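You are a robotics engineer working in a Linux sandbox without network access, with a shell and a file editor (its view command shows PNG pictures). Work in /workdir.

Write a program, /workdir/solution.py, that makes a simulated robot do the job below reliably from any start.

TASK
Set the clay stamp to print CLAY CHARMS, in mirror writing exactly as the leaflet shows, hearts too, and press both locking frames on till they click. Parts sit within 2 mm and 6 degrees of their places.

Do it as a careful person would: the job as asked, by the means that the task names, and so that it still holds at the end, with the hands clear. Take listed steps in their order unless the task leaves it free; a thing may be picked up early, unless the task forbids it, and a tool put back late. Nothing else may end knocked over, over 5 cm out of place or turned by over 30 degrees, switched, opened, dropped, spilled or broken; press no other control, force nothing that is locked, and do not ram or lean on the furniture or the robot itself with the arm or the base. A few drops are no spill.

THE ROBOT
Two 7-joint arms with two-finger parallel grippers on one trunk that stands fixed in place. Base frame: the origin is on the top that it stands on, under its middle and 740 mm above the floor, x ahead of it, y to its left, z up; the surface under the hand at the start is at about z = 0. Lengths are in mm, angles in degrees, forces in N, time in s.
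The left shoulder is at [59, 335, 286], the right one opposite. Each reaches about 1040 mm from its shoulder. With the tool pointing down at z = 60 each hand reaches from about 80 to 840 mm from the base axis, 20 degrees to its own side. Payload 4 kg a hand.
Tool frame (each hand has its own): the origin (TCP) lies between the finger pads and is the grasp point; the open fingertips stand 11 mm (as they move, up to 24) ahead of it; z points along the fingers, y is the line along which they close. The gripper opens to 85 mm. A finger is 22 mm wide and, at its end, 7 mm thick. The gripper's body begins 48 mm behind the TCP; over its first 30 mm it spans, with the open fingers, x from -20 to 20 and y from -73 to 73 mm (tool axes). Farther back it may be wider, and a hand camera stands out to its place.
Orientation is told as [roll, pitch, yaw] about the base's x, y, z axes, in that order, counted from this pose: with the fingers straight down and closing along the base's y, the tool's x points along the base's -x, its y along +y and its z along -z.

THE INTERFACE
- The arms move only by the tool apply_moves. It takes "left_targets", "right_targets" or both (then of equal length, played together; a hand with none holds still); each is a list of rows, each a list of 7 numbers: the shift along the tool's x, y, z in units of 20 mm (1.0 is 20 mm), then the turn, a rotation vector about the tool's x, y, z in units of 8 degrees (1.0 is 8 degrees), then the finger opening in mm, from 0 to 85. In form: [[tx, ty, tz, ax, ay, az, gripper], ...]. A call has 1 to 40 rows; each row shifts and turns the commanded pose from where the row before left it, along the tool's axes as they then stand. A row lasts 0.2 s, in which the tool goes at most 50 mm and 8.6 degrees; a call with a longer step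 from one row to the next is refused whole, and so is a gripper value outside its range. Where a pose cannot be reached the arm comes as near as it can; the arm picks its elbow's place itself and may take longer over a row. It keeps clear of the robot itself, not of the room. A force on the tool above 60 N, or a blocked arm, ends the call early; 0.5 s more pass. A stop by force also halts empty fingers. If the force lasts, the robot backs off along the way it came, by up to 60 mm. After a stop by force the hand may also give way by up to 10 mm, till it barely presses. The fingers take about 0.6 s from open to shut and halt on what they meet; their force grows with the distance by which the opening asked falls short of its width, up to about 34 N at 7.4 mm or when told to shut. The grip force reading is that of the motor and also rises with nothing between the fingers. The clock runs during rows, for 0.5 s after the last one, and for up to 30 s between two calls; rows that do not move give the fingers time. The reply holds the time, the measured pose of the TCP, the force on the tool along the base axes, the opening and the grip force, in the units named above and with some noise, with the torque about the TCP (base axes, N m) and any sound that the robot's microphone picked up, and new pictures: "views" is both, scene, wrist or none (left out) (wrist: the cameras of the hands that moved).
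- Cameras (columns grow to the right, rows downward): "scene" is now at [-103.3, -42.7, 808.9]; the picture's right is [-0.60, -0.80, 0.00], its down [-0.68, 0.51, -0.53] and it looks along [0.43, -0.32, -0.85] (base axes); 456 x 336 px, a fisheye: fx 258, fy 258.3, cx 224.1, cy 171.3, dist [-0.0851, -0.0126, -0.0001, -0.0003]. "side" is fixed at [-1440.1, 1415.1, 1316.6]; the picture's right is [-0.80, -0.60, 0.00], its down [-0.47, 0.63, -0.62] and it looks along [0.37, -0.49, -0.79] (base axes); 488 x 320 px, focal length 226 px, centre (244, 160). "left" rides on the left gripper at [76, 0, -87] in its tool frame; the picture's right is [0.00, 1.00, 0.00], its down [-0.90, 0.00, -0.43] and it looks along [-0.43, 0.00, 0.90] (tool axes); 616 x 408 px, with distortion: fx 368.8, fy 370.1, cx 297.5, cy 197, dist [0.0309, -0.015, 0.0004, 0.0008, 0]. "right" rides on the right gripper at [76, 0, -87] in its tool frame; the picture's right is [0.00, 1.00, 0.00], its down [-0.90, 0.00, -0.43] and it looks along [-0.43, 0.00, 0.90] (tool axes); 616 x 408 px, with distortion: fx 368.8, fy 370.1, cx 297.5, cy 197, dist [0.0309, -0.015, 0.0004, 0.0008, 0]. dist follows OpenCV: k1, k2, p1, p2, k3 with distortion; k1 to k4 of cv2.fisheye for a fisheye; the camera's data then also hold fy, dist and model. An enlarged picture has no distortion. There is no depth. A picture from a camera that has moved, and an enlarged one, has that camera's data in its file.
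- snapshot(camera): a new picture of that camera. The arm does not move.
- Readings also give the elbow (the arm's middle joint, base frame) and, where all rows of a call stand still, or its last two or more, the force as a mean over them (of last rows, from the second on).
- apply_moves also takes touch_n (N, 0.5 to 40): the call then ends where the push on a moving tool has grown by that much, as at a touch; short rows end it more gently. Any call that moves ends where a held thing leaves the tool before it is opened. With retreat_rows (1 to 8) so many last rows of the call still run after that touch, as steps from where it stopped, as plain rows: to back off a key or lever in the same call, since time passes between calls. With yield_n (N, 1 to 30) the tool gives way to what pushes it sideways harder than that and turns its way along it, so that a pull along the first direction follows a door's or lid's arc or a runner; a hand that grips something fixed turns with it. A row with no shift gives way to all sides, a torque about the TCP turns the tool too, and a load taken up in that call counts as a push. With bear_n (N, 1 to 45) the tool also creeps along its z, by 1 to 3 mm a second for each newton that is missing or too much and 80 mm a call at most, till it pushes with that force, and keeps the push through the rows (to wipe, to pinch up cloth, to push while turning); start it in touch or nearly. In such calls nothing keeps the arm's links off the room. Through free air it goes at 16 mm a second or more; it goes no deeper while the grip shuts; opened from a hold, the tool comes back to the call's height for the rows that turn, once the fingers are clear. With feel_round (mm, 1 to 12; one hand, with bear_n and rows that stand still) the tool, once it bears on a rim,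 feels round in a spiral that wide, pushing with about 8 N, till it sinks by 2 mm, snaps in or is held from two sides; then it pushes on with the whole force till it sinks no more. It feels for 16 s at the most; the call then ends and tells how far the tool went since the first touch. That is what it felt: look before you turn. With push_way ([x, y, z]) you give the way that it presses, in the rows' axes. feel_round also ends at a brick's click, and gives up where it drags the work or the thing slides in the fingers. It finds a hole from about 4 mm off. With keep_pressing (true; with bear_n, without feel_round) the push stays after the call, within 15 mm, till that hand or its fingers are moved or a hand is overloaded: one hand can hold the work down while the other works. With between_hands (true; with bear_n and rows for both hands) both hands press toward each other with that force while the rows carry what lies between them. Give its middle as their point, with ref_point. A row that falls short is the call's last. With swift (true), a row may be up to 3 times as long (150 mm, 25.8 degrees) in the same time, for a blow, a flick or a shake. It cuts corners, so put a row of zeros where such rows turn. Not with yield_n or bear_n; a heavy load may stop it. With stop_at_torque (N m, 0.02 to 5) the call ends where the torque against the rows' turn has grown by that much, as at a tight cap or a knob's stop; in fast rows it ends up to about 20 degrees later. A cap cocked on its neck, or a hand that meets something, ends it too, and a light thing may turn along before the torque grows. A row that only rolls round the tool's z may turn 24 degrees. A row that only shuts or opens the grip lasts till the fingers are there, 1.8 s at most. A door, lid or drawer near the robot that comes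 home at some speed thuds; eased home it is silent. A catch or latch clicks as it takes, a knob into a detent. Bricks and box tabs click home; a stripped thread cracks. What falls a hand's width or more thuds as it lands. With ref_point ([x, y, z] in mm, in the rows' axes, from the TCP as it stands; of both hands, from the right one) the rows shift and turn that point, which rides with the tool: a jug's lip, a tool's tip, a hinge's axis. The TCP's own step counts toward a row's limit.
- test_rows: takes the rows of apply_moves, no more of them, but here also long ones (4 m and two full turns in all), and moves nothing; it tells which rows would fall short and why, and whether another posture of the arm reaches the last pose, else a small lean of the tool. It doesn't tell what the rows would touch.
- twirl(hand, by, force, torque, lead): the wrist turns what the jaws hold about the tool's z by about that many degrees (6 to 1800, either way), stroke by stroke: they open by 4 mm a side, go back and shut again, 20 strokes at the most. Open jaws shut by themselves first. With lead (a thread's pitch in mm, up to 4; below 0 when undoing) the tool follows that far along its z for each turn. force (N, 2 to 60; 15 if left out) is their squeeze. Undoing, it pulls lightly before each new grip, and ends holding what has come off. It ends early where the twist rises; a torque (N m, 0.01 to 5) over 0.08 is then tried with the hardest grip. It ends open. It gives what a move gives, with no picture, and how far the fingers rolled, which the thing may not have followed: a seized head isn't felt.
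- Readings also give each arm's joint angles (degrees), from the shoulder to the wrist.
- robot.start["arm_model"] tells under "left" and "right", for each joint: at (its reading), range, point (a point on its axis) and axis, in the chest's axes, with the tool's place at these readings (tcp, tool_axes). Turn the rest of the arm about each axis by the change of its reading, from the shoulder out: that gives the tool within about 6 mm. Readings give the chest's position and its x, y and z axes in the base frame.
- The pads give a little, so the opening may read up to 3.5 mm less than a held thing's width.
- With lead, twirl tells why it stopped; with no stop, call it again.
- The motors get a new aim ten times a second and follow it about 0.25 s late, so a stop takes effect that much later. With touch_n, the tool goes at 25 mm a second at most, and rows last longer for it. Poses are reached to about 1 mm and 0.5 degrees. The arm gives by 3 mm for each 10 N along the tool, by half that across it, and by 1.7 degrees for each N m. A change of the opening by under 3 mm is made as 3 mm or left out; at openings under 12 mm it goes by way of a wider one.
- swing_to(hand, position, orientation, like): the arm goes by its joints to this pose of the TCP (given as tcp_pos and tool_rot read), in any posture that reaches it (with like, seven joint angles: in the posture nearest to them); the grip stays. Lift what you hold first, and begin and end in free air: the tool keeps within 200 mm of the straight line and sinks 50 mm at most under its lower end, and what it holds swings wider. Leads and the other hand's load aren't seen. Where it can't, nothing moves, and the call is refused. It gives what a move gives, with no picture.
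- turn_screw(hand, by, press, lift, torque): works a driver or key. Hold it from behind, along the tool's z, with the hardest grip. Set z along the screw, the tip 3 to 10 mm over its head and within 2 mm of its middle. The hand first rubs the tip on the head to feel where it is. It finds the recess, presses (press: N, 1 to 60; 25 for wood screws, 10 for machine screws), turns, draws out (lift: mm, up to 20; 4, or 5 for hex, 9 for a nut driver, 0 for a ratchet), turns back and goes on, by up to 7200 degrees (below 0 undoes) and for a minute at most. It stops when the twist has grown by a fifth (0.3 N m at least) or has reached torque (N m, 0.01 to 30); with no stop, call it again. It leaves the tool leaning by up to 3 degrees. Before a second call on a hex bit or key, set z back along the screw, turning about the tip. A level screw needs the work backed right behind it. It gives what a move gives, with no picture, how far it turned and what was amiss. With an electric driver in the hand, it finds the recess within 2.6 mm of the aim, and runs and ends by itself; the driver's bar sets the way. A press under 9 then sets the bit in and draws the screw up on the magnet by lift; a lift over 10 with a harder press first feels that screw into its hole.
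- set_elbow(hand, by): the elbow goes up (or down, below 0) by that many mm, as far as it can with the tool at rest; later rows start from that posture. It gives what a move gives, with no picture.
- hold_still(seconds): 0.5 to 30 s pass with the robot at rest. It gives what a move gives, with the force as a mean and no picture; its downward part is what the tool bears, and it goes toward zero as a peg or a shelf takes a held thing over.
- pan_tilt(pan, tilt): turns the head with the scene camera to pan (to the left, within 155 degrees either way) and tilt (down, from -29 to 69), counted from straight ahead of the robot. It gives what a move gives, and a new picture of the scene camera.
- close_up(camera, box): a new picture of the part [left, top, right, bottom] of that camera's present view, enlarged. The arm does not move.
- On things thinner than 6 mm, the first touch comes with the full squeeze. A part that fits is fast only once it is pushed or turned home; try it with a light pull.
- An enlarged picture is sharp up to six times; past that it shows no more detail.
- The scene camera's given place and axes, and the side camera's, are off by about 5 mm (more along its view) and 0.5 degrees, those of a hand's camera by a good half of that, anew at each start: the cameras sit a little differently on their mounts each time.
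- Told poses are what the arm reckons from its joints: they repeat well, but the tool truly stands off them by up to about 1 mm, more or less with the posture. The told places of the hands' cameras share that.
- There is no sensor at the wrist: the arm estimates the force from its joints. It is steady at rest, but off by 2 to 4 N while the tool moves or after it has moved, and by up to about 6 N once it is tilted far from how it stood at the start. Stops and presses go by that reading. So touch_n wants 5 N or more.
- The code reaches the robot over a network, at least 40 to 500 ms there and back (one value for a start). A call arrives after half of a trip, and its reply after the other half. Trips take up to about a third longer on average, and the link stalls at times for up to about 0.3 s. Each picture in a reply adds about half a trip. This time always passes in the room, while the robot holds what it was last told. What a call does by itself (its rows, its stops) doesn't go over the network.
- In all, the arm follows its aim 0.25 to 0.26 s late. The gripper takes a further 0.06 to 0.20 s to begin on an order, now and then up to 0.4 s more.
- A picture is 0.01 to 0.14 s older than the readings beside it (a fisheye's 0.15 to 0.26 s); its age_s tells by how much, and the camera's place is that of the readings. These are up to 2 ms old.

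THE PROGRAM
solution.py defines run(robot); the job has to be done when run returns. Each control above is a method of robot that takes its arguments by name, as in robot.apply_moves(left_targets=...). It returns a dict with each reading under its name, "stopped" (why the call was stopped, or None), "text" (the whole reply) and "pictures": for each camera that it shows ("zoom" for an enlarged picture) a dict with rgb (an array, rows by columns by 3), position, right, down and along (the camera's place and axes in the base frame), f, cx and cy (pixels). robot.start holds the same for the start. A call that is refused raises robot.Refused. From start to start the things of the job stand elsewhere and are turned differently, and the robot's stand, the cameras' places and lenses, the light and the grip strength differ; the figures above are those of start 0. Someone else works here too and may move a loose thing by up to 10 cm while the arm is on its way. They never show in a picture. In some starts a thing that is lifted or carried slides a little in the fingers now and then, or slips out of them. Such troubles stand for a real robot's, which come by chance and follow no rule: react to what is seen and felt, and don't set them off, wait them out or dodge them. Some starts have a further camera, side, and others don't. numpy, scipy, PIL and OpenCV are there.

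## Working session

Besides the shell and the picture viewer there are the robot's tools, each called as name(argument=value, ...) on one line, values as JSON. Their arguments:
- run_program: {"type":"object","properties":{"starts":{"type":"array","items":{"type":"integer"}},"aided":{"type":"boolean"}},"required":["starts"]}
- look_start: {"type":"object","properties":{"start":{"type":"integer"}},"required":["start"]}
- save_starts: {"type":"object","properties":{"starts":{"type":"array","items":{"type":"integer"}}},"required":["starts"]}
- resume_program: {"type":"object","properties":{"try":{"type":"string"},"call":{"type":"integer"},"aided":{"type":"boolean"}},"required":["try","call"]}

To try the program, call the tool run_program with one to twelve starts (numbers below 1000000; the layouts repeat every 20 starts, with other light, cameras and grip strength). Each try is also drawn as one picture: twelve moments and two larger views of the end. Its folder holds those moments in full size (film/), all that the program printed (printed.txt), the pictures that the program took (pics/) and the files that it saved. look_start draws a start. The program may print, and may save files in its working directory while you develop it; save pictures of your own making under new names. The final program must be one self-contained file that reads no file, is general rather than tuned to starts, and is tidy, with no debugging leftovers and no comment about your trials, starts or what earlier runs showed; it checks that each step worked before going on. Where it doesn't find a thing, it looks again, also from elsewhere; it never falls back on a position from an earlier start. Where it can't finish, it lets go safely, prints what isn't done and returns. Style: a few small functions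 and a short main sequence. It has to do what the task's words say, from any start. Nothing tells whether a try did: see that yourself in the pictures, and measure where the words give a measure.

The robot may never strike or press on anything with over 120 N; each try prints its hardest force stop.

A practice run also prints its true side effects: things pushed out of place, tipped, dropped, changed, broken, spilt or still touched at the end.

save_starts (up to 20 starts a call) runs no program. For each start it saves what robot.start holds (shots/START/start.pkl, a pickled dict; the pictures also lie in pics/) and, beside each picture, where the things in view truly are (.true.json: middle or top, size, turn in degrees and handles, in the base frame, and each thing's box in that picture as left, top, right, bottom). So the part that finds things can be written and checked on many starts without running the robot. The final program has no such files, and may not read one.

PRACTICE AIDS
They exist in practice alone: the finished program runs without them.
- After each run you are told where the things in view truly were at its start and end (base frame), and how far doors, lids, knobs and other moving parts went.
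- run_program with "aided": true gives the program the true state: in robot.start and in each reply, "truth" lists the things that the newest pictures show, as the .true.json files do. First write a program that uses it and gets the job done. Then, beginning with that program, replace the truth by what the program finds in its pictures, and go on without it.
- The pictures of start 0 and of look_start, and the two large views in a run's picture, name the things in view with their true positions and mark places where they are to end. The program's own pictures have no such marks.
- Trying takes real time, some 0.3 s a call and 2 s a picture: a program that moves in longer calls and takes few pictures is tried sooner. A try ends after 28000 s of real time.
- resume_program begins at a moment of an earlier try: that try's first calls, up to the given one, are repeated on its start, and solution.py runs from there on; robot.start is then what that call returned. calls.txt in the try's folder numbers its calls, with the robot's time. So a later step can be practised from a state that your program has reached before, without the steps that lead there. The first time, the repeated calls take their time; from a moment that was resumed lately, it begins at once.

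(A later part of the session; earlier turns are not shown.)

```bash
cd /workdir && grep -m1 -B19 "won't go" runs/017_start3/detail.txt | cut -c1-150; echo; grep -m1 -B7 -A14 "doesn't sit" runs/017_start5/detail.txt | grep -v "examine 1 None" | cut -c1-250; echo;  grep -m1 -B3 "plate is not" runs/017_start19/detail.txt | cut -c1-150
```

```text
#232 p71 397s plan_stamp (1, 2) R direct=True cost 0.5 open 31 lean 0 -> (530.9 -14.2 16.9 h-179.9 t0.0)
#237 p73 405s examine 2 ('R', '(349.5 -37.8 9.0 h75.2 t0.0)') q0.73
#237 p73 405s plan_stamp (1, 2) R direct=True cost 0.4 open 31 lean 0 -> (530.9 -14.2 16.9 h-179.9 t0.0)
#241 p73 412s take True width 18.9 force [-1.7, -0.7, 1.1]
#244 p74 418s refit_plate [-0.1  0.2 -0.  -0.1] q0.74
#246 p75 420s measure_load [ 4.8  0.2 -6.6  0.1  3.  -0.1] q0.79
#246 p75 420s refit_plate [-0.4 -0.1  0.1 -0.1] q0.90
#248 p75 424s    stopped: stopped in row 9 (left hand): the force on the tool changed by as much as was asked; the c [1.3, -0.6, -1.0]
#249 p75 442s press (8,) moved [ -0.7   0.2 -13. ] force [2.2, -4.2, 7.4]
#249 p75 442s lower False off [ 0.3  0.3  3.8  0.4  0.8 -1.3] force [2.2, -4.2, 7.4]
#251 p76 444s measure_load [ 0.1  0.  -0.2  0.   0.  -0.1] q0.82
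#251 p76 444s refit_plate [-0.1  0.   0.  -0. ] q0.89
#254 p76 465s press (8,) moved [-0.1 -0.4 -0.1] force [0.2, -0.1, 6.9]
#254 p76 465s lower False off [ 0.1  0.3  3.6  0.3  0.2 -0.5] force [0.2, -0.1, 6.9]
#256 p77 467s measure_load [-0.   0.   0.   0.   0.1 -0.1] q0.80
#256 p77 467s refit_plate [-0.6 -0.   0.  -0. ] q0.84
#258 p77 471s    stopped: stopped in row 9 (left hand): the force on the tool changed by as much as was asked; the c [1.2, 1.1, 0.8]
#259 p77 489s press (8,) moved [ -0.4   1.1 -12.7] force [1.5, -4.3, 6.1]
#259 p77 489s lower False off [ 0.7 -0.2  3.6  0.4  0.7 -1.1] force [1.5, -4.3, 6.1]
#259 p77 489s TROUBLE in fit_on_plate a part won't go into its place

#251 p69 438s measure_load [ 4.5  0.  -6.9  0.   2.5 -0.1] q0.71
#251 p69 438s refit_plate [-0.4 -0.2 -0.1 -0.2] q0.76
#253 p69 442s    stopped: stopped in row 9 (left hand): the force on the tool changed by as much as was asked; the c [0.0, -0.2, 1.9]
#254 p69 446s    stopped: stopped in row 5 (left hand): it sank and bears again, or is held from two sides; the comm [-0.3, 0.3, 1.7]
#254 p69 446s press (8,) moved [ -0.8   0.7 -14.1] force [-0.3, 0.3, 1.7]
#254 p69 446s lower True off [0.7 0.1 3.5 0.3 0.3 0. ] force [-0.3, 0.3, 1.7]
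#258 p70 450s seated False q0.25
#258 p70 450s TROUBLE in insert a stamp doesn't sit in its pocket
#272 p77 480s examine 1 (None, '(486.6 -5.0 32.2 h-179.0 t35.8)') q0.85
#278 p81 489s survey plate (474.3 -34.9 9.0 h-178.7 t0.0) stamps T(255,-100) C(185,-121) A(661,-43) H(815,51) E(695,-90) None(487,-5) frames ['(471.6 74.5 9.0 h1.3 t0.7)', '(441.4 -182.3 9.1 h51.7 t3.2)'] leaflet [ 642. -208.]
#278 p81 489s plan_stamp (1, 2) None direct=False cost 0.4 open 31 lean 26 -> (615.0 40.0 9.0 h180.0 t0.0)
#284 p83 510s examine 2 None q0.46
#284 p83 510s TROUBLE in set_stamp a stamp is not where it was
#296 p88 537s examine 1 (None, '(491.9 -10.6 32.2 h-178.9 t35.7)') q0.82
#296 p88 537s survey plate (474.6 -35.2 9.0 h-178.7 t0.0) stamps T(255,-100) C(185,-121) A(661,-43) H(815,51) E(695,-90) None(492,-11) frames ['(471.7 74.5 9.4 h1.2 t0.8)', '(440.7 -184.6 8.5 h52.2 t4.1)'] leaflet [ 642. -208.]
#296 p88 537s plan_stamp (1, 2) None direct=False cost 0.4 open 31 lean 26 -> (615.0 45.0 9.0 h180.0 t0.0)

#520 p176 1022s examine 1 None q0.28
#522 p177 1034s examine 1 None q0.43
#522 p177 1034s survey plate (468.8 -37.9 9.0 h177.1 t0.0) stamps T(250,-97) E(690,-97) frames ['(471.6 -10.0 8.9 h-0.2 t1.3)'] leaflet [ 644. -196.]
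#525 p178 1043s TROUBLE in refit_plate the plate is not where it was
```

```bash
cd /workdir && ls && wc -l src/*.py && cat src/a_geom.py src/b_parts.py src/c_view.py
```

```text
M0.npy
base.py
build.py
data.py
dev.py
exp
exp1.py
kin.py
lay.py
m1.png
m2.png
m3.png
mont.py
o.txt
o1.txt
o2.txt
pics
runs
shots
solution.py
src
start0
t1.py
t10.py
t11.py
t12.py
t13.py
t14.py
t15.py
t16.py
t17.py
t18.py
t19.py
t2.py
t3.pkl
t3.py
t4.py
t5.py
t6.py
t7.py
t8.py
t9.py
  109 src/a_geom.py
   51 src/b_parts.py
  120 src/c_view.py
  248 src/d_hand.py
  108 src/e_find.py
  116 src/f_stamp.py
  101 src/g_plan.py
  158 src/h_bench.py
  249 src/i_work.py
   47 src/z_main.py
 1307 total
import collections
import functools
import itertools

import cv2
import numpy as np
from scipy.optimize import least_squares
from scipy.spatial import ConvexHull
from scipy.spatial.transform import Rotation


# ---------------------------------------------------------------- poses (4 x 4, mm and degrees)

def pose(at=(0, 0, 0), turn=(0, 0, 0)):
    """A pose from a place and a rotation vector in degrees or a rotation matrix."""
    T = np.eye(4)
    T[:3, 3] = at
    T[:3, :3] = turn if np.ndim(turn) == 2 else cv2.Rodrigues(np.radians(np.array(turn, float)))[0]
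    return T


def apply(T, points):
    return np.asarray(points, float) @ T[:3, :3].T + T[:3, 3]


def twist(A, B):
    """The shift and the turn that lead from A to B, in A's axes."""
    D = np.linalg.inv(A) @ B
    return np.r_[D[:3, 3], Rotation.from_matrix(D[:3, :3]).as_rotvec(degrees=True)]


def gap(A, B):
    return np.linalg.norm(A[:3, 3] - B[:3, 3])


def angle(A, B):
    return np.degrees(np.arccos(np.clip(((A[:3, :3] * B[:3, :3]).sum() - 1) / 2, -1, 1)))


def raised(T, dz):
    return pose((0, 0, dz)) @ T


def heading(T):
    return np.degrees(np.arctan2(T[1, 0] - T[0, 1], T[0, 0] + T[1, 1]))


def tilt(T):
    return np.degrees(np.arccos(np.clip(T[2, 2], -1, 1)))


def level(T, z):
    return pose((T[0, 3], T[1, 3], z), (0, 0, heading(T)))


def rectangle(hx, hy, z, x=0, y=0):
    return [(x + a * hx, y + b * hy, z) for a, b in ((-1, -1), (1, -1), (1, 1), (-1, 1))]


class Solid:
    """A convex body: its corners, its face planes and its edges with the faces beside them."""

    def __init__(self, *rings):
        self.corners = np.array(list(itertools.chain(*rings)), float)
        self.planes = np.unique(ConvexHull(self.corners).equations.round(6), axis=0)
        on = np.abs(self.corners @ self.planes[:, :3].T + self.planes[:, 3]) < 1e-3
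        self.edges = [(self.corners[i], self.corners[j])
                      for i, j in itertools.combinations(range(len(on)), 2) if (on[i] & on[j]).sum() == 2]

    def distance(self, points):
        """How far the points lie outside (a lower bound), negative inside."""
        return (points @ self.planes[:, :3].T + self.planes[:, 3]).max(-1)

    def skin(self, spacing):
        """Points on the edges and under the faces, about that far apart."""
        low, high = self.corners.min(0), self.corners.max(0)
        grid = np.stack(np.meshgrid(*(np.arange(a, b, spacing) for a, b in zip(low, high))), -1).reshape(-1, 3)
        lines = [np.linspace(a, b, int(np.linalg.norm(b - a) / spacing) + 2) for a, b in self.edges]
        return np.concatenate([grid[np.abs(self.distance(grid) + spacing / 2) <= spacing / 2], *lines])

    def hides(self, points, eye, margin=-0.03):
        """Which of the points the body, grown by the margin, hides from the eye."""
        start = points @ self.planes[:, :3].T + self.planes[:, 3] - margin
        slope = (eye - points) @ self.planes[:, :3].T
        cross = -start / np.where(np.abs(slope) < 1e-9, 1e-9, slope)
        enter = np.where(slope < 0, cross, 0).max(1)
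        leave = np.where(slope >= 0, cross, 1).min(1)
        return np.maximum(enter, 0) < np.minimum(leave, 1)


def box(hx, hy, z0, z1, x=0, y=0):
    return Solid(rectangle(hx, hy, z0, x, y), rectangle(hx, hy, z1, x, y))


def loop(points):
    return list(zip(points, points[1:] + points[:1]))


class Shape:
    """What a part looks like: sample points on its edges, and the solids that hide them."""

    def __init__(self, edges, solids, spacing):
        self.solids, points, ways = solids, [], []
        for a, b in np.array(edges, float):
            length = np.linalg.norm(b - a)
            n = int(length / spacing + 0.3)
            points += [a + (b - a) * (i + 1) / (n + 1) for i in range(n)]
            ways += [(b - a) / length] * n
        self.points, self.ways = np.array(points), np.array(ways)


# ---------------------------------------------------------------- the parts, each with its origin under its middle

TABLE_Z, BOARD_Z, PLATE_THICK, POCKET_DEPTH = 0.0, 9.0, 18.0, 10.0
PITCH, ROW_Y, PIN_X = 23.5, 26.0, 79.25

# The leaflet's view from above, upper row first, from left to right; "*" is a heart.
LAYOUT = ("*YALC*", "SMRAHC")
SLOTS = list(itertools.product(range(2), range(6)))
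SYMMETRIC = "HS"

FOOT = Solid(rectangle(8.8, 11.3, 0), rectangle(10, 12.5, 1.2), rectangle(10, 12.5, 10))
BODY = Solid(rectangle(10, 9.5, 10), rectangle(10, 9.5, 24.8), rectangle(8.8, 8.3, 26))
STAMP = Shape(FOOT.edges + BODY.edges, [FOOT, BODY], 2.0)
HEAD = box(10, 9.5, 10, 28)
STAMP_CORNERS = np.concatenate([FOOT.corners, BODY.corners])
STAMP_MIDDLE = np.array([0, 0, 14.0])

PLATE_BULK = box(90, 52, 0, PLATE_THICK)
PLATE = Shape(loop(rectangle(90, 52, PLATE_THICK))
              + [e for y in (-ROW_Y, ROW_Y) for e in loop(rectangle(70.25, 14, PLATE_THICK, 0, y))], [], 2.5)
PLATE_ENDS = Shape([((s * x, y - h, PLATE_THICK), (s * x, y + h, PLATE_THICK))
                    for s in (-1, 1) for x, y, h in ((90, 0, 52), (70.25, ROW_Y, 14), (70.25, -ROW_Y, 14))], [], 2.5)
PINS = [box(3, 3, PLATE_THICK, PLATE_THICK + 8, x, y) for x in (-PIN_X, PIN_X) for y in (-ROW_Y, ROW_Y)]

FRAME_BULK = box(87.25, 16, 0, 10)
FRAME = Shape(FRAME_BULK.edges + box(70.25, 10.4, 0, 10).edges,
              [b for s in (-1, 1) for b in (box(87.25, 2.8, 0, 10, 0, 13.2 * s), box(8.5, 16, 0, 10, 78.75 * s))], 2.5)

BOARD_BULK = box(400, 150, 0, BOARD_Z)
BOARD = Shape(loop(rectangle(400, 150, BOARD_Z)), [], 10)

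# The mirrored letters as strokes of 2.5 mm, and the heart's outline.
STROKES = {
    "A": [[(-5.4, -5.9), (0, 5.9), (5.4, -5.9)], [(-3.5, -1.8), (3.5, -1.8)]],
    "C": [[(-4.6, 4.3), (-1.5, 5.8), (1.6, 5.6), (4.2, 3.4), (5.1, 0), (4.2, -3.4), (1.6, -5.6), (-1.5, -5.8),
           (-4.6, -4.3)]],
    "E": [[(-4.3, 5.9), (4.3, 5.9), (4.3, -5.9), (-4.3, -5.9)], [(4.3, 0), (-2.5, 0)]],
    "H": [[(-4.6, -5.9), (-4.6, 5.9)], [(4.6, -5.9), (4.6, 5.9)], [(-4.6, 0), (4.6, 0)]],
    "L": [[(3.9, 5.9), (3.9, -5.9), (-4.6, -5.9)]],
    "M": [[(-5.4, -5.9), (-5.4, 5.9), (0, -1.7), (5.4, 5.9), (5.4, -5.9)]],
    "R": [[(4.3, -5.9), (4.3, 5.9), (-1.3, 5.9), (-3.7, 4.8), (-4.5, 2.7), (-3.6, 0.8), (-1.2, -0.3), (4.3, -0.3)],
          [(-0.3, -0.3), (-4.9, -5.9)]],
    "S": [[(-4.2, 4.3), (-1.6, 5.7), (1.3, 5.8), (3.8, 4.4), (4.5, 2.6), (2.8, 0.6), (-2.8, -0.6), (-4.5, -2.6),
           (-3.8, -4.4), (-1.3, -5.8), (1.6, -5.7), (4.2, -4.3)]],
    "T": [[(-5.4, 5.9), (5.4, 5.9)], [(0, 5.9), (0, -5.9)]],
    "Y": [[(-5.4, 5.9), (0, 0), (5.4, 5.9)], [(0, 0), (0, -5.9)]],
    "*": [[(0, 3.4), (1.5, 5.5), (3.3, 6), (5.3, 5.3), (6.6, 3), (6.3, 1), (4.8, -1.2), (1.2, -4.5), (0, -6.4),
           (-1.2, -4.5), (-4.8, -1.2), (-6.3, 1), (-6.6, 3), (-5.3, 5.3), (-3.3, 6), (-1.5, 5.5)]],
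}


# ---------------------------------------------------------------- pictures and edge fitting

class View:
    """An undistorted picture with its camera; `clear` marks the pixels that the fingers leave free."""

    def __init__(self, picture, mount):
        self.rgb = np.asarray(picture["rgb"], np.float32)
        self.log = np.log(cv2.GaussianBlur(self.rgb, (0, 0), 0.7) + 12)
        axes = np.column_stack([picture[k] for k in ("right", "down", "along")])
        self.told = pose(picture["position"], Rotation.from_matrix(axes).as_matrix())
        self.f, self.centre = picture["f"], np.array([picture["cx"], picture["cy"]]) - 0.5
        self.clear = np.pad(np.ones(np.subtract(self.rgb.shape[:2], 8), np.uint8), 4)
        self.mount(mount)

    def mount(self, mount):
        self.pose = self.told @ mount
        self.eye = self.pose[:3, 3]

    def project(self, points):
        c = (points - self.eye) @ self.pose[:3, :3]
        return c[..., :2] / np.maximum(c[..., 2:], 1) * self.f + self.centre

    def locate(self, pixels, z):
        """Where the pixels' rays meet the height z."""
        xy = (np.asarray(pixels, float) - self.centre) / self.f
        rays = np.concatenate([xy, np.ones_like(xy[..., :1])], -1) @ self.pose[:3, :3].T
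        return self.eye + rays * (z - self.eye[2]) / np.minimum(rays[..., 2:], -1e-3)

    def scale(self, point):
        """Pixels to the millimetre at a point."""
        return self.f / max((point - self.eye) @ self.pose[:3, 2], 20)

    def cover(self, points):
        """Marks the outline of the points as hidden."""
        outline = cv2.convexHull(np.clip(self.project(points), -9000, 9000).round().astype(np.int32))
        cv2.fillConvexPoly(self.clear, outline, 0)
        cv2.polylines(self.clear, [outline], True, 0, int(self.f / 45))

    def shows(self, points, blinds=()):
        """Which points are in sight; `blinds` are (pose, solid) pairs that may stand in the way."""
        seen = sample(self.clear, self.project(points)) > 0
        for T, solid in blinds:
            back = np.linalg.inv(T)
            seen &= ~solid.hides(apply(back, points), apply(back, self.eye), 0.7)
        return seen


def sample(image, uv):
    """The image at pixel positions of any array shape."""
    flat = np.asarray(uv, np.float32).reshape(-1, 2)
    flat = np.pad(flat, ((0, -len(flat) % 1024), (0, 0))).reshape(-1, 1024, 2)
    out = cv2.remap(image, flat, None, cv2.INTER_LINEAR, borderMode=cv2.BORDER_REPLICATE)
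    return out.reshape(-1, *image.shape[2:])[:uv[..., 0].size].reshape(*uv.shape[:-1], *image.shape[2:])


def visible_edges(view, shape, T, blinds=()):
    """The edge samples in sight, with their pixels and the normals of the edges there."""
    eye = apply(np.linalg.inv(T), view.eye)
    seen = view.shows(apply(T, shape.points), blinds)
    for solid in shape.solids:
        seen &= ~solid.hides(shape.points, eye)
    points = shape.points[seen]
    uv = view.project(apply(T, points))
    along = view.project(apply(T, points + shape.ways[seen] * 0.5)) - uv
    along /= np.maximum(np.linalg.norm(along, axis=1, keepdims=True), 1e-6)
    return points, uv, along[:, ::-1] * (1, -1)


def edge_offsets(view, uv, normal, reach, spread):
    """For each sample, how far along its normal the likeliest colour step lies, and how clear it is."""
    steps = np.arange(-int(reach) - 2, int(reach) + 3)
    across = uv[:, None] + normal[:, None] * steps[:, None]
    along = normal[:, ::-1] * (1, -1)
    profile = sum(sample(view.log, across + along[:, None] * s * spread) for s in (-1, -0.5, 0, 0.5, 1)) / 5
    slope = np.linalg.norm(profile[:, 2:] - profile[:, :-2], axis=2) / 2
    before, here, after = slope[:, :-2], slope[:, 1:-1], slope[:, 2:]
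    clear = np.where((here >= before) & (here > after), here ** 2 / (here ** 2 + 0.03 ** 2), 0)
    offset = steps[2:-2] + 0.5 * (after - before) / np.maximum(2 * here - before - after, 1e-6)
    best = (clear * here ** 0.25 * np.exp(-2 * (offset / reach) ** 2)).argmax(1)[:, None]
    return np.take_along_axis(offset, best, 1)[:, 0], np.take_along_axis(clear, best, 1)[:, 0]


def fit(views, shape, T, reaches, free=(50, 50, 50, 30, 30, 30), blinds=()):
    """Moves a shape till its edges lie on the pictures' edges, searching `reaches` mm in turn.

    `free` is how far each of its six freedoms is expected to go. Returns the pose and the
    share of the visible edge samples that found an edge.
    """
    prior, stiff = T, np.diag(1 / np.square(free))
    for reach in reaches:
        rows, misses, weights, widths = [], [], [], []
        for view in views:
            points, uv, normal = visible_edges(view, shape, T, blinds)
            if len(points) < 12:
                continue
            scale = view.scale(apply(T, points.mean(0)))
            width = max(reach * scale, 2.0)
            offset, clear = edge_offsets(view, uv, normal, width, min(0.6 * scale, 4))
            moved = [view.project(apply(T @ pose(d[:3], d[3:]), points)) for d in np.eye(6) * 0.01]
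            rows.append(np.stack([((m - uv) * normal).sum(1) * 100 for m in moved], 1))
            misses.append(offset), weights.append(clear), widths.append(np.full(len(uv), width))
        if not rows:
            return T, 0.0
        J, miss, clear, width = map(np.concatenate, (rows, misses, weights, widths))
        step, off = np.zeros(6), twist(prior, T)
        for soft in (0.7, 0.45, 0.3, 0.25):
            w = clear / (1 + ((miss - J @ step) / (soft * width)) ** 2) ** 2 / width ** 2
            step = np.linalg.solve(J.T @ (J * w[:, None]) + stiff, J.T @ (w * miss) - stiff @ off)
        T = T @ pose(step[:3], step[3:])
    return T, float(np.mean(clear * (np.abs(miss - J @ step) < 0.4 * width)))


def best_fit(views, shape, guesses, *args, **options):
    return max((fit(views, shape, T, *args, **options) for T in guesses), key=lambda found: found[1])


def shifted(T, xs, ys=(0,), zs=(0,)):
    return [T @ pose(shift) for shift in itertools.product(xs, ys, zs)]
```

```bash
cd /workdir && cat src/d_hand.py src/e_find.py
```

```text
# ---------------------------------------------------------------- the working (left) hand

DOWN = pose(turn=(0, 180, 0))
CAMERA = pose((76, 0, -87), (0, -25.5, 0)) @ pose(turn=(0, 0, 90))
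SHOULDER, UPPER_ARM, FOREARM, WRIST = np.array([59.0, 335.0, 286.0]), 421.0, 314.5, 309.5
NEAREST, FARTHEST = 268.0, 724.0
CLEAR_Z = 58.0


class Trouble(Exception):
    """A step did not go as planned."""


def tip(opening):
    """How far the fingertips stand ahead of the TCP."""
    return 11.4 + 54.3 * (np.sqrt(1 - ((opening / 2 - 5) / 57.15) ** 2) - 0.755)


@functools.lru_cache(None)
def finger_solids(opening):
    z, y, solids = tip(opening), opening / 2, []
    for s in (-1, 1):
        solids += [box(11, 3.5, z - 38, z, 0, s * (y + 3.5)),
                   Solid(rectangle(7, 2, z - 11, 0, s * (y + 8)), rectangle(8, 6, z - 18, 0, s * (y + 10)),
                         rectangle(8, 9, z - 40, 0, s * (y + 11))),
                   Solid(rectangle(19, 7, z - 41, 0, s * (y + 8)), rectangle(20, 12, -68, 0, s * 15)),
                   Solid(rectangle(8, 7, z - 40, 0, s * (y + 27)), rectangle(8, 12, z - 80, 0, s * (y * 0.4 + 46)))]
    return solids


@functools.lru_cache(None)
def hand_points(opening):
    """Points on the fingers, their linkage, the gripper's body, the wrist and the camera."""
    body = [box(20, 58 + 0.18 * opening, -80, -48), box(40, 60, -150, -78), box(47, 47, -350, -150),
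            Solid(rectangle(26, 26, -72, 76), rectangle(45, 26, -130, 60))]
    return np.concatenate([s.skin(5) for s in finger_solids(opening)] + [s.skin(14) for s in body])


def backed(T, mm=45):
    return T @ pose((0, 0, -mm))


def leaflet_height(xy, corner):
    """A generous bound on the height of the leaflet, which leans away from its near corner."""
    return np.where(xy[..., 0] > corner[0] - 10, np.clip(1.5 * (corner[1] + 8 - xy[..., 1]), 0, 290), 0)


def posture(T):
    """The arm's joint angles for a tool pose, with the elbow up."""
    wrist = apply(T, (0, 0, -WRIST)) - SHOULDER
    d = np.clip(np.linalg.norm(wrist), 120, UPPER_ARM + FOREARM - 1)
    azimuth, rise = np.arctan2(wrist[1], wrist[0]), np.arctan2(wrist[2], np.hypot(*wrist[:2]))
    q2 = np.pi / 2 - rise - np.arccos((UPPER_ARM ** 2 + d ** 2 - FOREARM ** 2) / (2 * UPPER_ARM * d))
    q4 = np.arccos((d ** 2 - UPPER_ARM ** 2 - FOREARM ** 2) / (2 * UPPER_ARM * FOREARM))
    forearm = pose(turn=(0, 0, np.degrees(azimuth))) @ pose(turn=(0, np.degrees(q2 + q4), 0))
    R = forearm[:3, :3].T @ T[:3, :3]
    q5, q6, q7 = np.arctan2(R[1, 2], R[0, 2]), np.arccos(np.clip(R[2, 2], -1, 1)), np.arctan2(-R[2, 1], R[2, 0])
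    return np.degrees([-azimuth, q2, 0, q4, q5, q6, q7])


def reachable(T):
    """Whether the arm holds this pose with room in every joint."""
    if not NEAREST <= np.linalg.norm(apply(T, (0, 0, -WRIST)) - SHOULDER) <= FARTHEST:
        return False
    q = posture(T)
    return abs(q[4]) < 110 and 16 < q[5] < 108 and abs(q[6]) < 160


def pulled_in(T):
    """The pose, shifted level with the table till the wrist is within the arm's range."""
    wrist = apply(T, (0, 0, -WRIST)) - SHOULDER
    radius = np.hypot(*wrist[:2])
    low, high = (np.sqrt(max(r ** 2 - wrist[2] ** 2, 1)) for r in (NEAREST, FARTHEST))
    return pose((*(wrist[:2] * (np.clip(radius, low, high) / radius - 1)), 0)) @ T


def off_mast(T):
    """The pose, shifted away from the head's mast till the hand can spin freely."""
    return pose((*(T[:2, 3] * max(0, 140 / np.hypot(*T[:2, 3]) - 1)), 0)) @ T


def lean_and_spin(T):
    """A tool's orientation as a spin about the vertical, followed by a lean."""
    R = T @ DOWN
    spin = heading(R)
    return twist(np.eye(4), R @ pose(turn=(0, 0, -spin)))[3:], spin


def tool_pose(at, spin, lean=(0, 0, 0)):
    return pose(at, lean) @ pose(turn=(0, 0, spin)) @ DOWN


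def line(start, goal, step=40.0):
    """Poses along the straight way, each a row apart."""
    d = twist(start, goal)
    n = int(max(1, np.ceil(np.linalg.norm(d[:3]) / step), np.ceil(np.linalg.norm(d[3:]) / 8)))
    return [start @ pose(d[:3] * i / n, d[3:] * i / n) for i in range(1, n + 1)]


def told_pose(reply, side):
    turn = Rotation.from_euler("xyz", reply[side + "_tool_rot"], degrees=True).as_matrix()
    return pose(reply[side + "_tcp_pos"], turn) @ DOWN


def told_angles(T):
    return Rotation.from_matrix((T @ DOWN)[:3, :3]).as_euler("xyz", degrees=True).tolist()


Load = collections.namedtuple("Load", "shape grasp width origin")


class Hand:
    """Moves the left hand, keeps its readings and takes its pictures."""

    def __init__(self, robot):
        self.robot, self.mount, self.opening, self.load = robot, np.eye(4), 85, None
        self.clear_z, self.leaflet, self.heard = CLEAR_Z, (np.inf, 0), ""
        self.read(robot.start)
        self.aim, self.trust = self.tool, 1

    def read(self, reply):
        self.reply, self.tool, self.width = reply, told_pose(reply, "left"), reply["left_grip_width"]
        self.heard += str(reply.get("heard") or "")

    def follow(self, path, still=0, **options):
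        """Plays the poses as rows. Returns whether the last one was reached."""
        rows = []
        for T in path + [path[-1] if path else self.aim] * still:
            rows.append([*(twist(self.aim, T) / (20, 20, 20, 8, 8, 8)).tolist(), float(self.opening)])
            self.aim = T
        self.read(self.robot.apply_moves(left_targets=rows, views="none", **options))
        if self.reply["stopped"] or "short by" in self.reply["text"] or "bear_n" in options:
            self.aim, self.trust = self.tool, 1
            return False
        return True

    def glide(self, path):
        """Moves through free air, where the readings also tell what the arm is really aiming at."""
        for part in np.array_split(path, len(path) // 12 + 1):
            self.mind_posture()
            if not self.follow(list(part), still=1):
                raise Trouble(self.reply["stopped"] or "a pose was out of reach")
        self.trust = min(self.trust + 1, 8)
        drift = twist(self.aim, self.tool)
        drift /= self.trust if np.abs(drift).max() < 2 else 1.3
        self.aim = self.aim @ pose(drift[:3], drift[3:])

    def mind_posture(self):
        """Keeps the elbow up and the wrist bent downward, wherever the hand has room for that."""
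        joints, here = self.reply["left_joint angles"], self.aim
        if gap(self.lifted(here), here) > 3:
            return
        if joints[5] < 0:
            high = pulled_in(raised(here, 80))
            self.follow(line(here, high))
            self.read(self.robot.swing_to(hand="left", position=high[:3, 3].tolist(), orientation=told_angles(high),
                                          like=posture(high).tolist()))
            self.aim, self.trust = high, 1
            self.follow(line(high, here))
        elif abs(joints[2]) > 28:
            self.read(self.robot.set_elbow(hand="left", by=300))

    def feel(self, goal, force):
        """Goes straight to the goal, slowly, and stops at a touch. Returns whether it got there."""
        return self.follow(line(self.aim, goal, max(4, gap(self.aim, goal) / 36)), touch_n=force)

    def press(self, force, **options):
        """Pushes straight down."""
        self.follow([], still=5, bear_n=force, push_way=(-self.aim[2, :3]).tolist(), **options)

    def grip(self, opening):
        """Sets the fingers and waits till they are there."""
        self.opening = opening
        self.follow([], still=2)

    def holds(self):
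        return bool(self.load) and self.width > self.load.width - 4

    def lifted(self, T):
        """The pose, raised till the hand and its load pass over everything on the table."""
        points = apply(T, hand_points(max(self.opening, 20)))
        if self.load:
            points = np.concatenate([points, apply(T @ np.linalg.inv(self.load.grasp), self.load.shape.points)])
        floor = np.maximum(self.clear_z, leaflet_height(points, self.leaflet) + 10)
        return raised(T, max(0, (floor - points[:, 2]).max()))

    def rise(self):
        self.glide(line(self.aim, pulled_in(self.lifted(self.aim)), 20))

    def route(self, goal):
        """Up, across and down to the goal, spinning the way that the last joint allows."""
        start, end = pulled_in(self.lifted(self.aim)), pulled_in(self.lifted(goal))
        (lean0, spin0), (lean1, spin1) = lean_and_spin(start), lean_and_spin(end)
        q0, q1 = posture(start), posture(end)
        q0[6] += 360 * round((self.reply["left_joint angles"][6] - q0[6]) / 360)
        spin1 += 360 * round((spin0 + q0[6] - q1[6] + q0[0] - q1[0] - spin1) / 360)
        turn = np.hypot(spin1 - spin0, np.linalg.norm(lean1 - lean0))
        path = line(self.aim, start, 20)
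        if turn > 10 or gap(start, end) > 70:
            for t in np.linspace(0, 1, int(max(gap(start, end) / 42, turn / 7.8)) + 2):
                at = start[:3, 3] * (1 - t) + end[:3, 3] * t
                T = tool_pose(at, spin0 * (1 - t) + spin1 * t, lean0 * (1 - t) + lean1 * t)
                path += line(path[-1], pulled_in(self.lifted(off_mast(T))), 48)
        return path + line(path[-1], end, 25) + line(end, goal, 20)

    def travel(self, goal, opening=None):
        self.opening = self.opening if opening is None else opening
        self.glide(self.route(goal))

    def hover(self, goal, opening=None):
        """Travels as near to the goal as the arm's range and the things below allow."""
        self.travel(pulled_in(self.lifted(goal)), opening)

    def look(self, at=None, half=None):
        """A picture from the hand: all of its view, or `half` mm around a point."""
        left, top, right, bottom = 0, 0, 616, 408
        if at is not None:
            own = self.robot.start["pictures"]["left"]
            c = apply(np.linalg.inv(self.tool @ CAMERA @ self.mount), at)
            depth = max(c[2], 50)
            h = np.clip(half * own["f"] / depth, 35, 204)
            u = np.clip(own["cx"] + own["f"] * c[0] / depth, 1.5 * h, right - 1.5 * h)
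            v = np.clip(own["cy"] + own["f"] * c[1] / depth, h, bottom - h)
            left, top, right, bottom = (int(round(x)) for x in (u - 1.5 * h, v - h, u + 1.5 * h, v + h))
        picture = self.robot.close_up(camera="left", box=[left, top, right, bottom])["pictures"]["zoom"]
        view = View(picture, self.mount)
        view.tool = view.told @ np.linalg.inv(CAMERA)
        for solid in finger_solids(round(self.width)):
            view.cover(apply(view.tool, solid.corners))
        return view


def park_right_arm(robot):
    """Raises the right hand high above the work, turning the elbow no farther outward."""
    reply, here = robot.start, told_pose(robot.start, "right")
    if here[1, 3] < -240:
        path = [here] + line(here, pose((0, -220 - here[1, 3], 30)) @ here, 25)
        rows = [[*(twist(a, b) / (20, 20, 20, 8, 8, 8)).tolist(), 85.0] for a, b in zip(path, path[1:])]
        reply = robot.apply_moves(right_targets=rows, views="none")
    model = robot.start["arm_model"]["right"]
    joints = [0.0, 8.0, -12.0, 35.0, 0.0, 50.0, reply["right_joint angles"][6]]
    T = pose(robot.start["chest position"], np.array(robot.start["chest axes"]).T)
    for angle, at, point, axis in zip(joints, model["at"], model["point"], model["axis"]):
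        T = T @ pose(point, np.multiply(axis, angle - at)) @ pose(np.negative(point))
    T = T @ pose(model["tcp"], np.array(model["tool_axes"]).T)
    robot.swing_to(hand="right", position=T[:3, 3].tolist(), orientation=told_angles(T), like=joints)


# ---------------------------------------------------------------- finding things in pictures

AREA_LOW, AREA_HIGH = np.array([0, -390]), np.array([1080, 400])
CELLS = np.mgrid[AREA_LOW[0]:AREA_HIGH[0]:2, AREA_LOW[1]:AREA_HIGH[1]:2].transpose(1, 2, 0).astype(float)

# Warmth (log of red over blue) beside that of the grey table.
CREAM, TAN = 0.16, 0.5


def warmth(log):
    return log[..., 0] - log[..., 2]


def ramp(x, zero, one):
    return np.clip((x - zero) / (one - zero), 0, 1).astype(np.float32)


def top_view(views, z):
    """The plane at height z in log colours, each cell from the steepest view of it; nan where unseen."""
    points = np.dstack([CELLS, np.full(CELLS.shape[:2], z)])
    out, nearest = np.full(points.shape, np.nan, np.float32), np.full(points.shape[:2], np.inf)
    for view in views:
        distance = np.linalg.norm(CELLS - view.eye[:2], axis=2)
        better = view.shows(points) & (distance < nearest)
        out[better], nearest[better] = sample(view.log, view.project(points[better])), distance[better]
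    return out


def best_place(likeness, rings, turns):
    """The place and turn at which nested rectangles (half sizes and weight) match a map best."""
    n = int(np.hypot(*rings[0][:2]) / 2) + 1
    grid, best = np.mgrid[-n:n + 1, -n:n + 1].transpose(1, 2, 0) * 2.0, []
    for turn in turns:
        x, y = np.abs(grid @ pose(turn=(0, 0, turn))[:2, :2]).transpose(2, 0, 1)
        kernel = np.zeros(x.shape, np.float32)
        for hx, hy, weight in rings:
            kernel[(x <= hx) & (y <= hy)] = weight
        kernel /= np.where(kernel > 0, kernel[kernel > 0].sum(), -kernel[kernel < 0].sum())
        score = cv2.filter2D(np.nan_to_num(likeness), -1, kernel, borderType=cv2.BORDER_CONSTANT)
        best.append((score.max(), turn, *CELLS.reshape(-1, 2)[score.argmax()]))
    score, turn, x, y = max(best)
    return pose((x, y, 0), (0, 0, turn)), score


def covered(xy, T, hx, hy):
    """Which places lie under a rectangle."""
    return (np.abs((xy - T[:2, 3]) @ level(T, 0)[:2, :2]) < (hx, hy)).all(-1)


def boardlike(top, grey):
    return ramp(np.abs(warmth(top) - grey - TAN), 0.3, 0.12)


def find_board(views, grey):
    T, score = best_place(boardlike(top_view(views, BOARD_Z), grey), [(416, 166, -1), (400, 150, 1), (380, 130, 0)],
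                          np.arange(-20, 21, 2))
    if score < 0.3:
        raise Trouble("the board is not in sight")
    return level(fit(views, BOARD, T, (10, 6, 4, 3), (30, 30, 0.1, 0.01, 0.01, 5))[0], TABLE_Z)


def find_leaflet(views, grey):
    """The corner of the leaflet's easel that is nearest to the work; the easel lies beyond and right of it."""
    top = top_view(views, TABLE_Z)
    white = (top[..., 1] > np.nanmedian(top[..., 1]) + 0.18) & (np.abs(warmth(top) - grey - 0.06) < 0.06)
    white = cv2.morphologyEx((white & (CELLS[..., 1] < -150)).astype(np.uint8), cv2.MORPH_OPEN, np.ones((3, 3)))
    _, labels, stats, _ = cv2.connectedComponentsWithStats(white)
    paper = CELLS[white.astype(bool) & (np.maximum(*stats[:, 2:4].T) > 40)[labels]]
    return np.array([paper[:, 0].min(), paper[:, 1].max()]) if len(paper) else (np.inf, 0)


def find_plate(views, grey, turn):
    top = top_view(views, BOARD_Z + PLATE_THICK)
    T, score = best_place(1 - boardlike(top, grey), [(102, 64, -1), (90, 52, 1)], turn + np.arange(-90, 90, 4))
    if score < 0.4:
        raise Trouble("the plate is not in sight")
    return level(fit(views, PLATE, raised(T, BOARD_Z), (6, 4, 3, 2), (10, 10, 0.1, 0.01, 0.01, 5))[0], BOARD_Z)


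def find_frames(views, grey, taken):
    top, frames = top_view(views, BOARD_Z + 8), []
    orange = ramp(warmth(top) - grey, 0.62, 0.8) * ramp(top[..., 0] - top[..., 1], 0.3, 0.45)
    orange[taken] = 0
    for _ in range(2):
        T, score = best_place(orange, [(97, 25, -1), (87, 16, 1), (68, 8, -1)], np.arange(-90, 90, 3))
        orange[covered(CELLS, T, 93, 21)] = 0
        if score > 0.25:
            tries = [fit(views, FRAME, raised(T, z), (5, 4, 3, 2, 2), (10, 10, 1, 1, 3, 4)) for z in (9, 33)]
            frames.append(max(tries, key=lambda t: t[1])[0])
    return frames


def stamp_spots(views, grey, taken):
    """Places where something cream of about a stamp's size lies."""
    top = top_view(views, 28)
    bright = ramp(top[..., 1] - np.nanmedian(top[..., 1][boardlike(top, grey) > 0.5]), 0.15, 0.4)
    cream = np.nan_to_num(bright * ramp(np.abs(warmth(top) - grey - CREAM - 0.02), 0.15, 0.08))
    cream[taken] = 0
    spots = []
    for _ in range(30):
        score = cv2.GaussianBlur(cream, (0, 0), 3)
        if score.max() < 0.17:
            break
        spots.append(np.r_[CELLS.reshape(-1, 2)[score.argmax()], 28])
        cream[np.linalg.norm(CELLS - spots[-1][:2], axis=2) < 16] = 0
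    return spots
```

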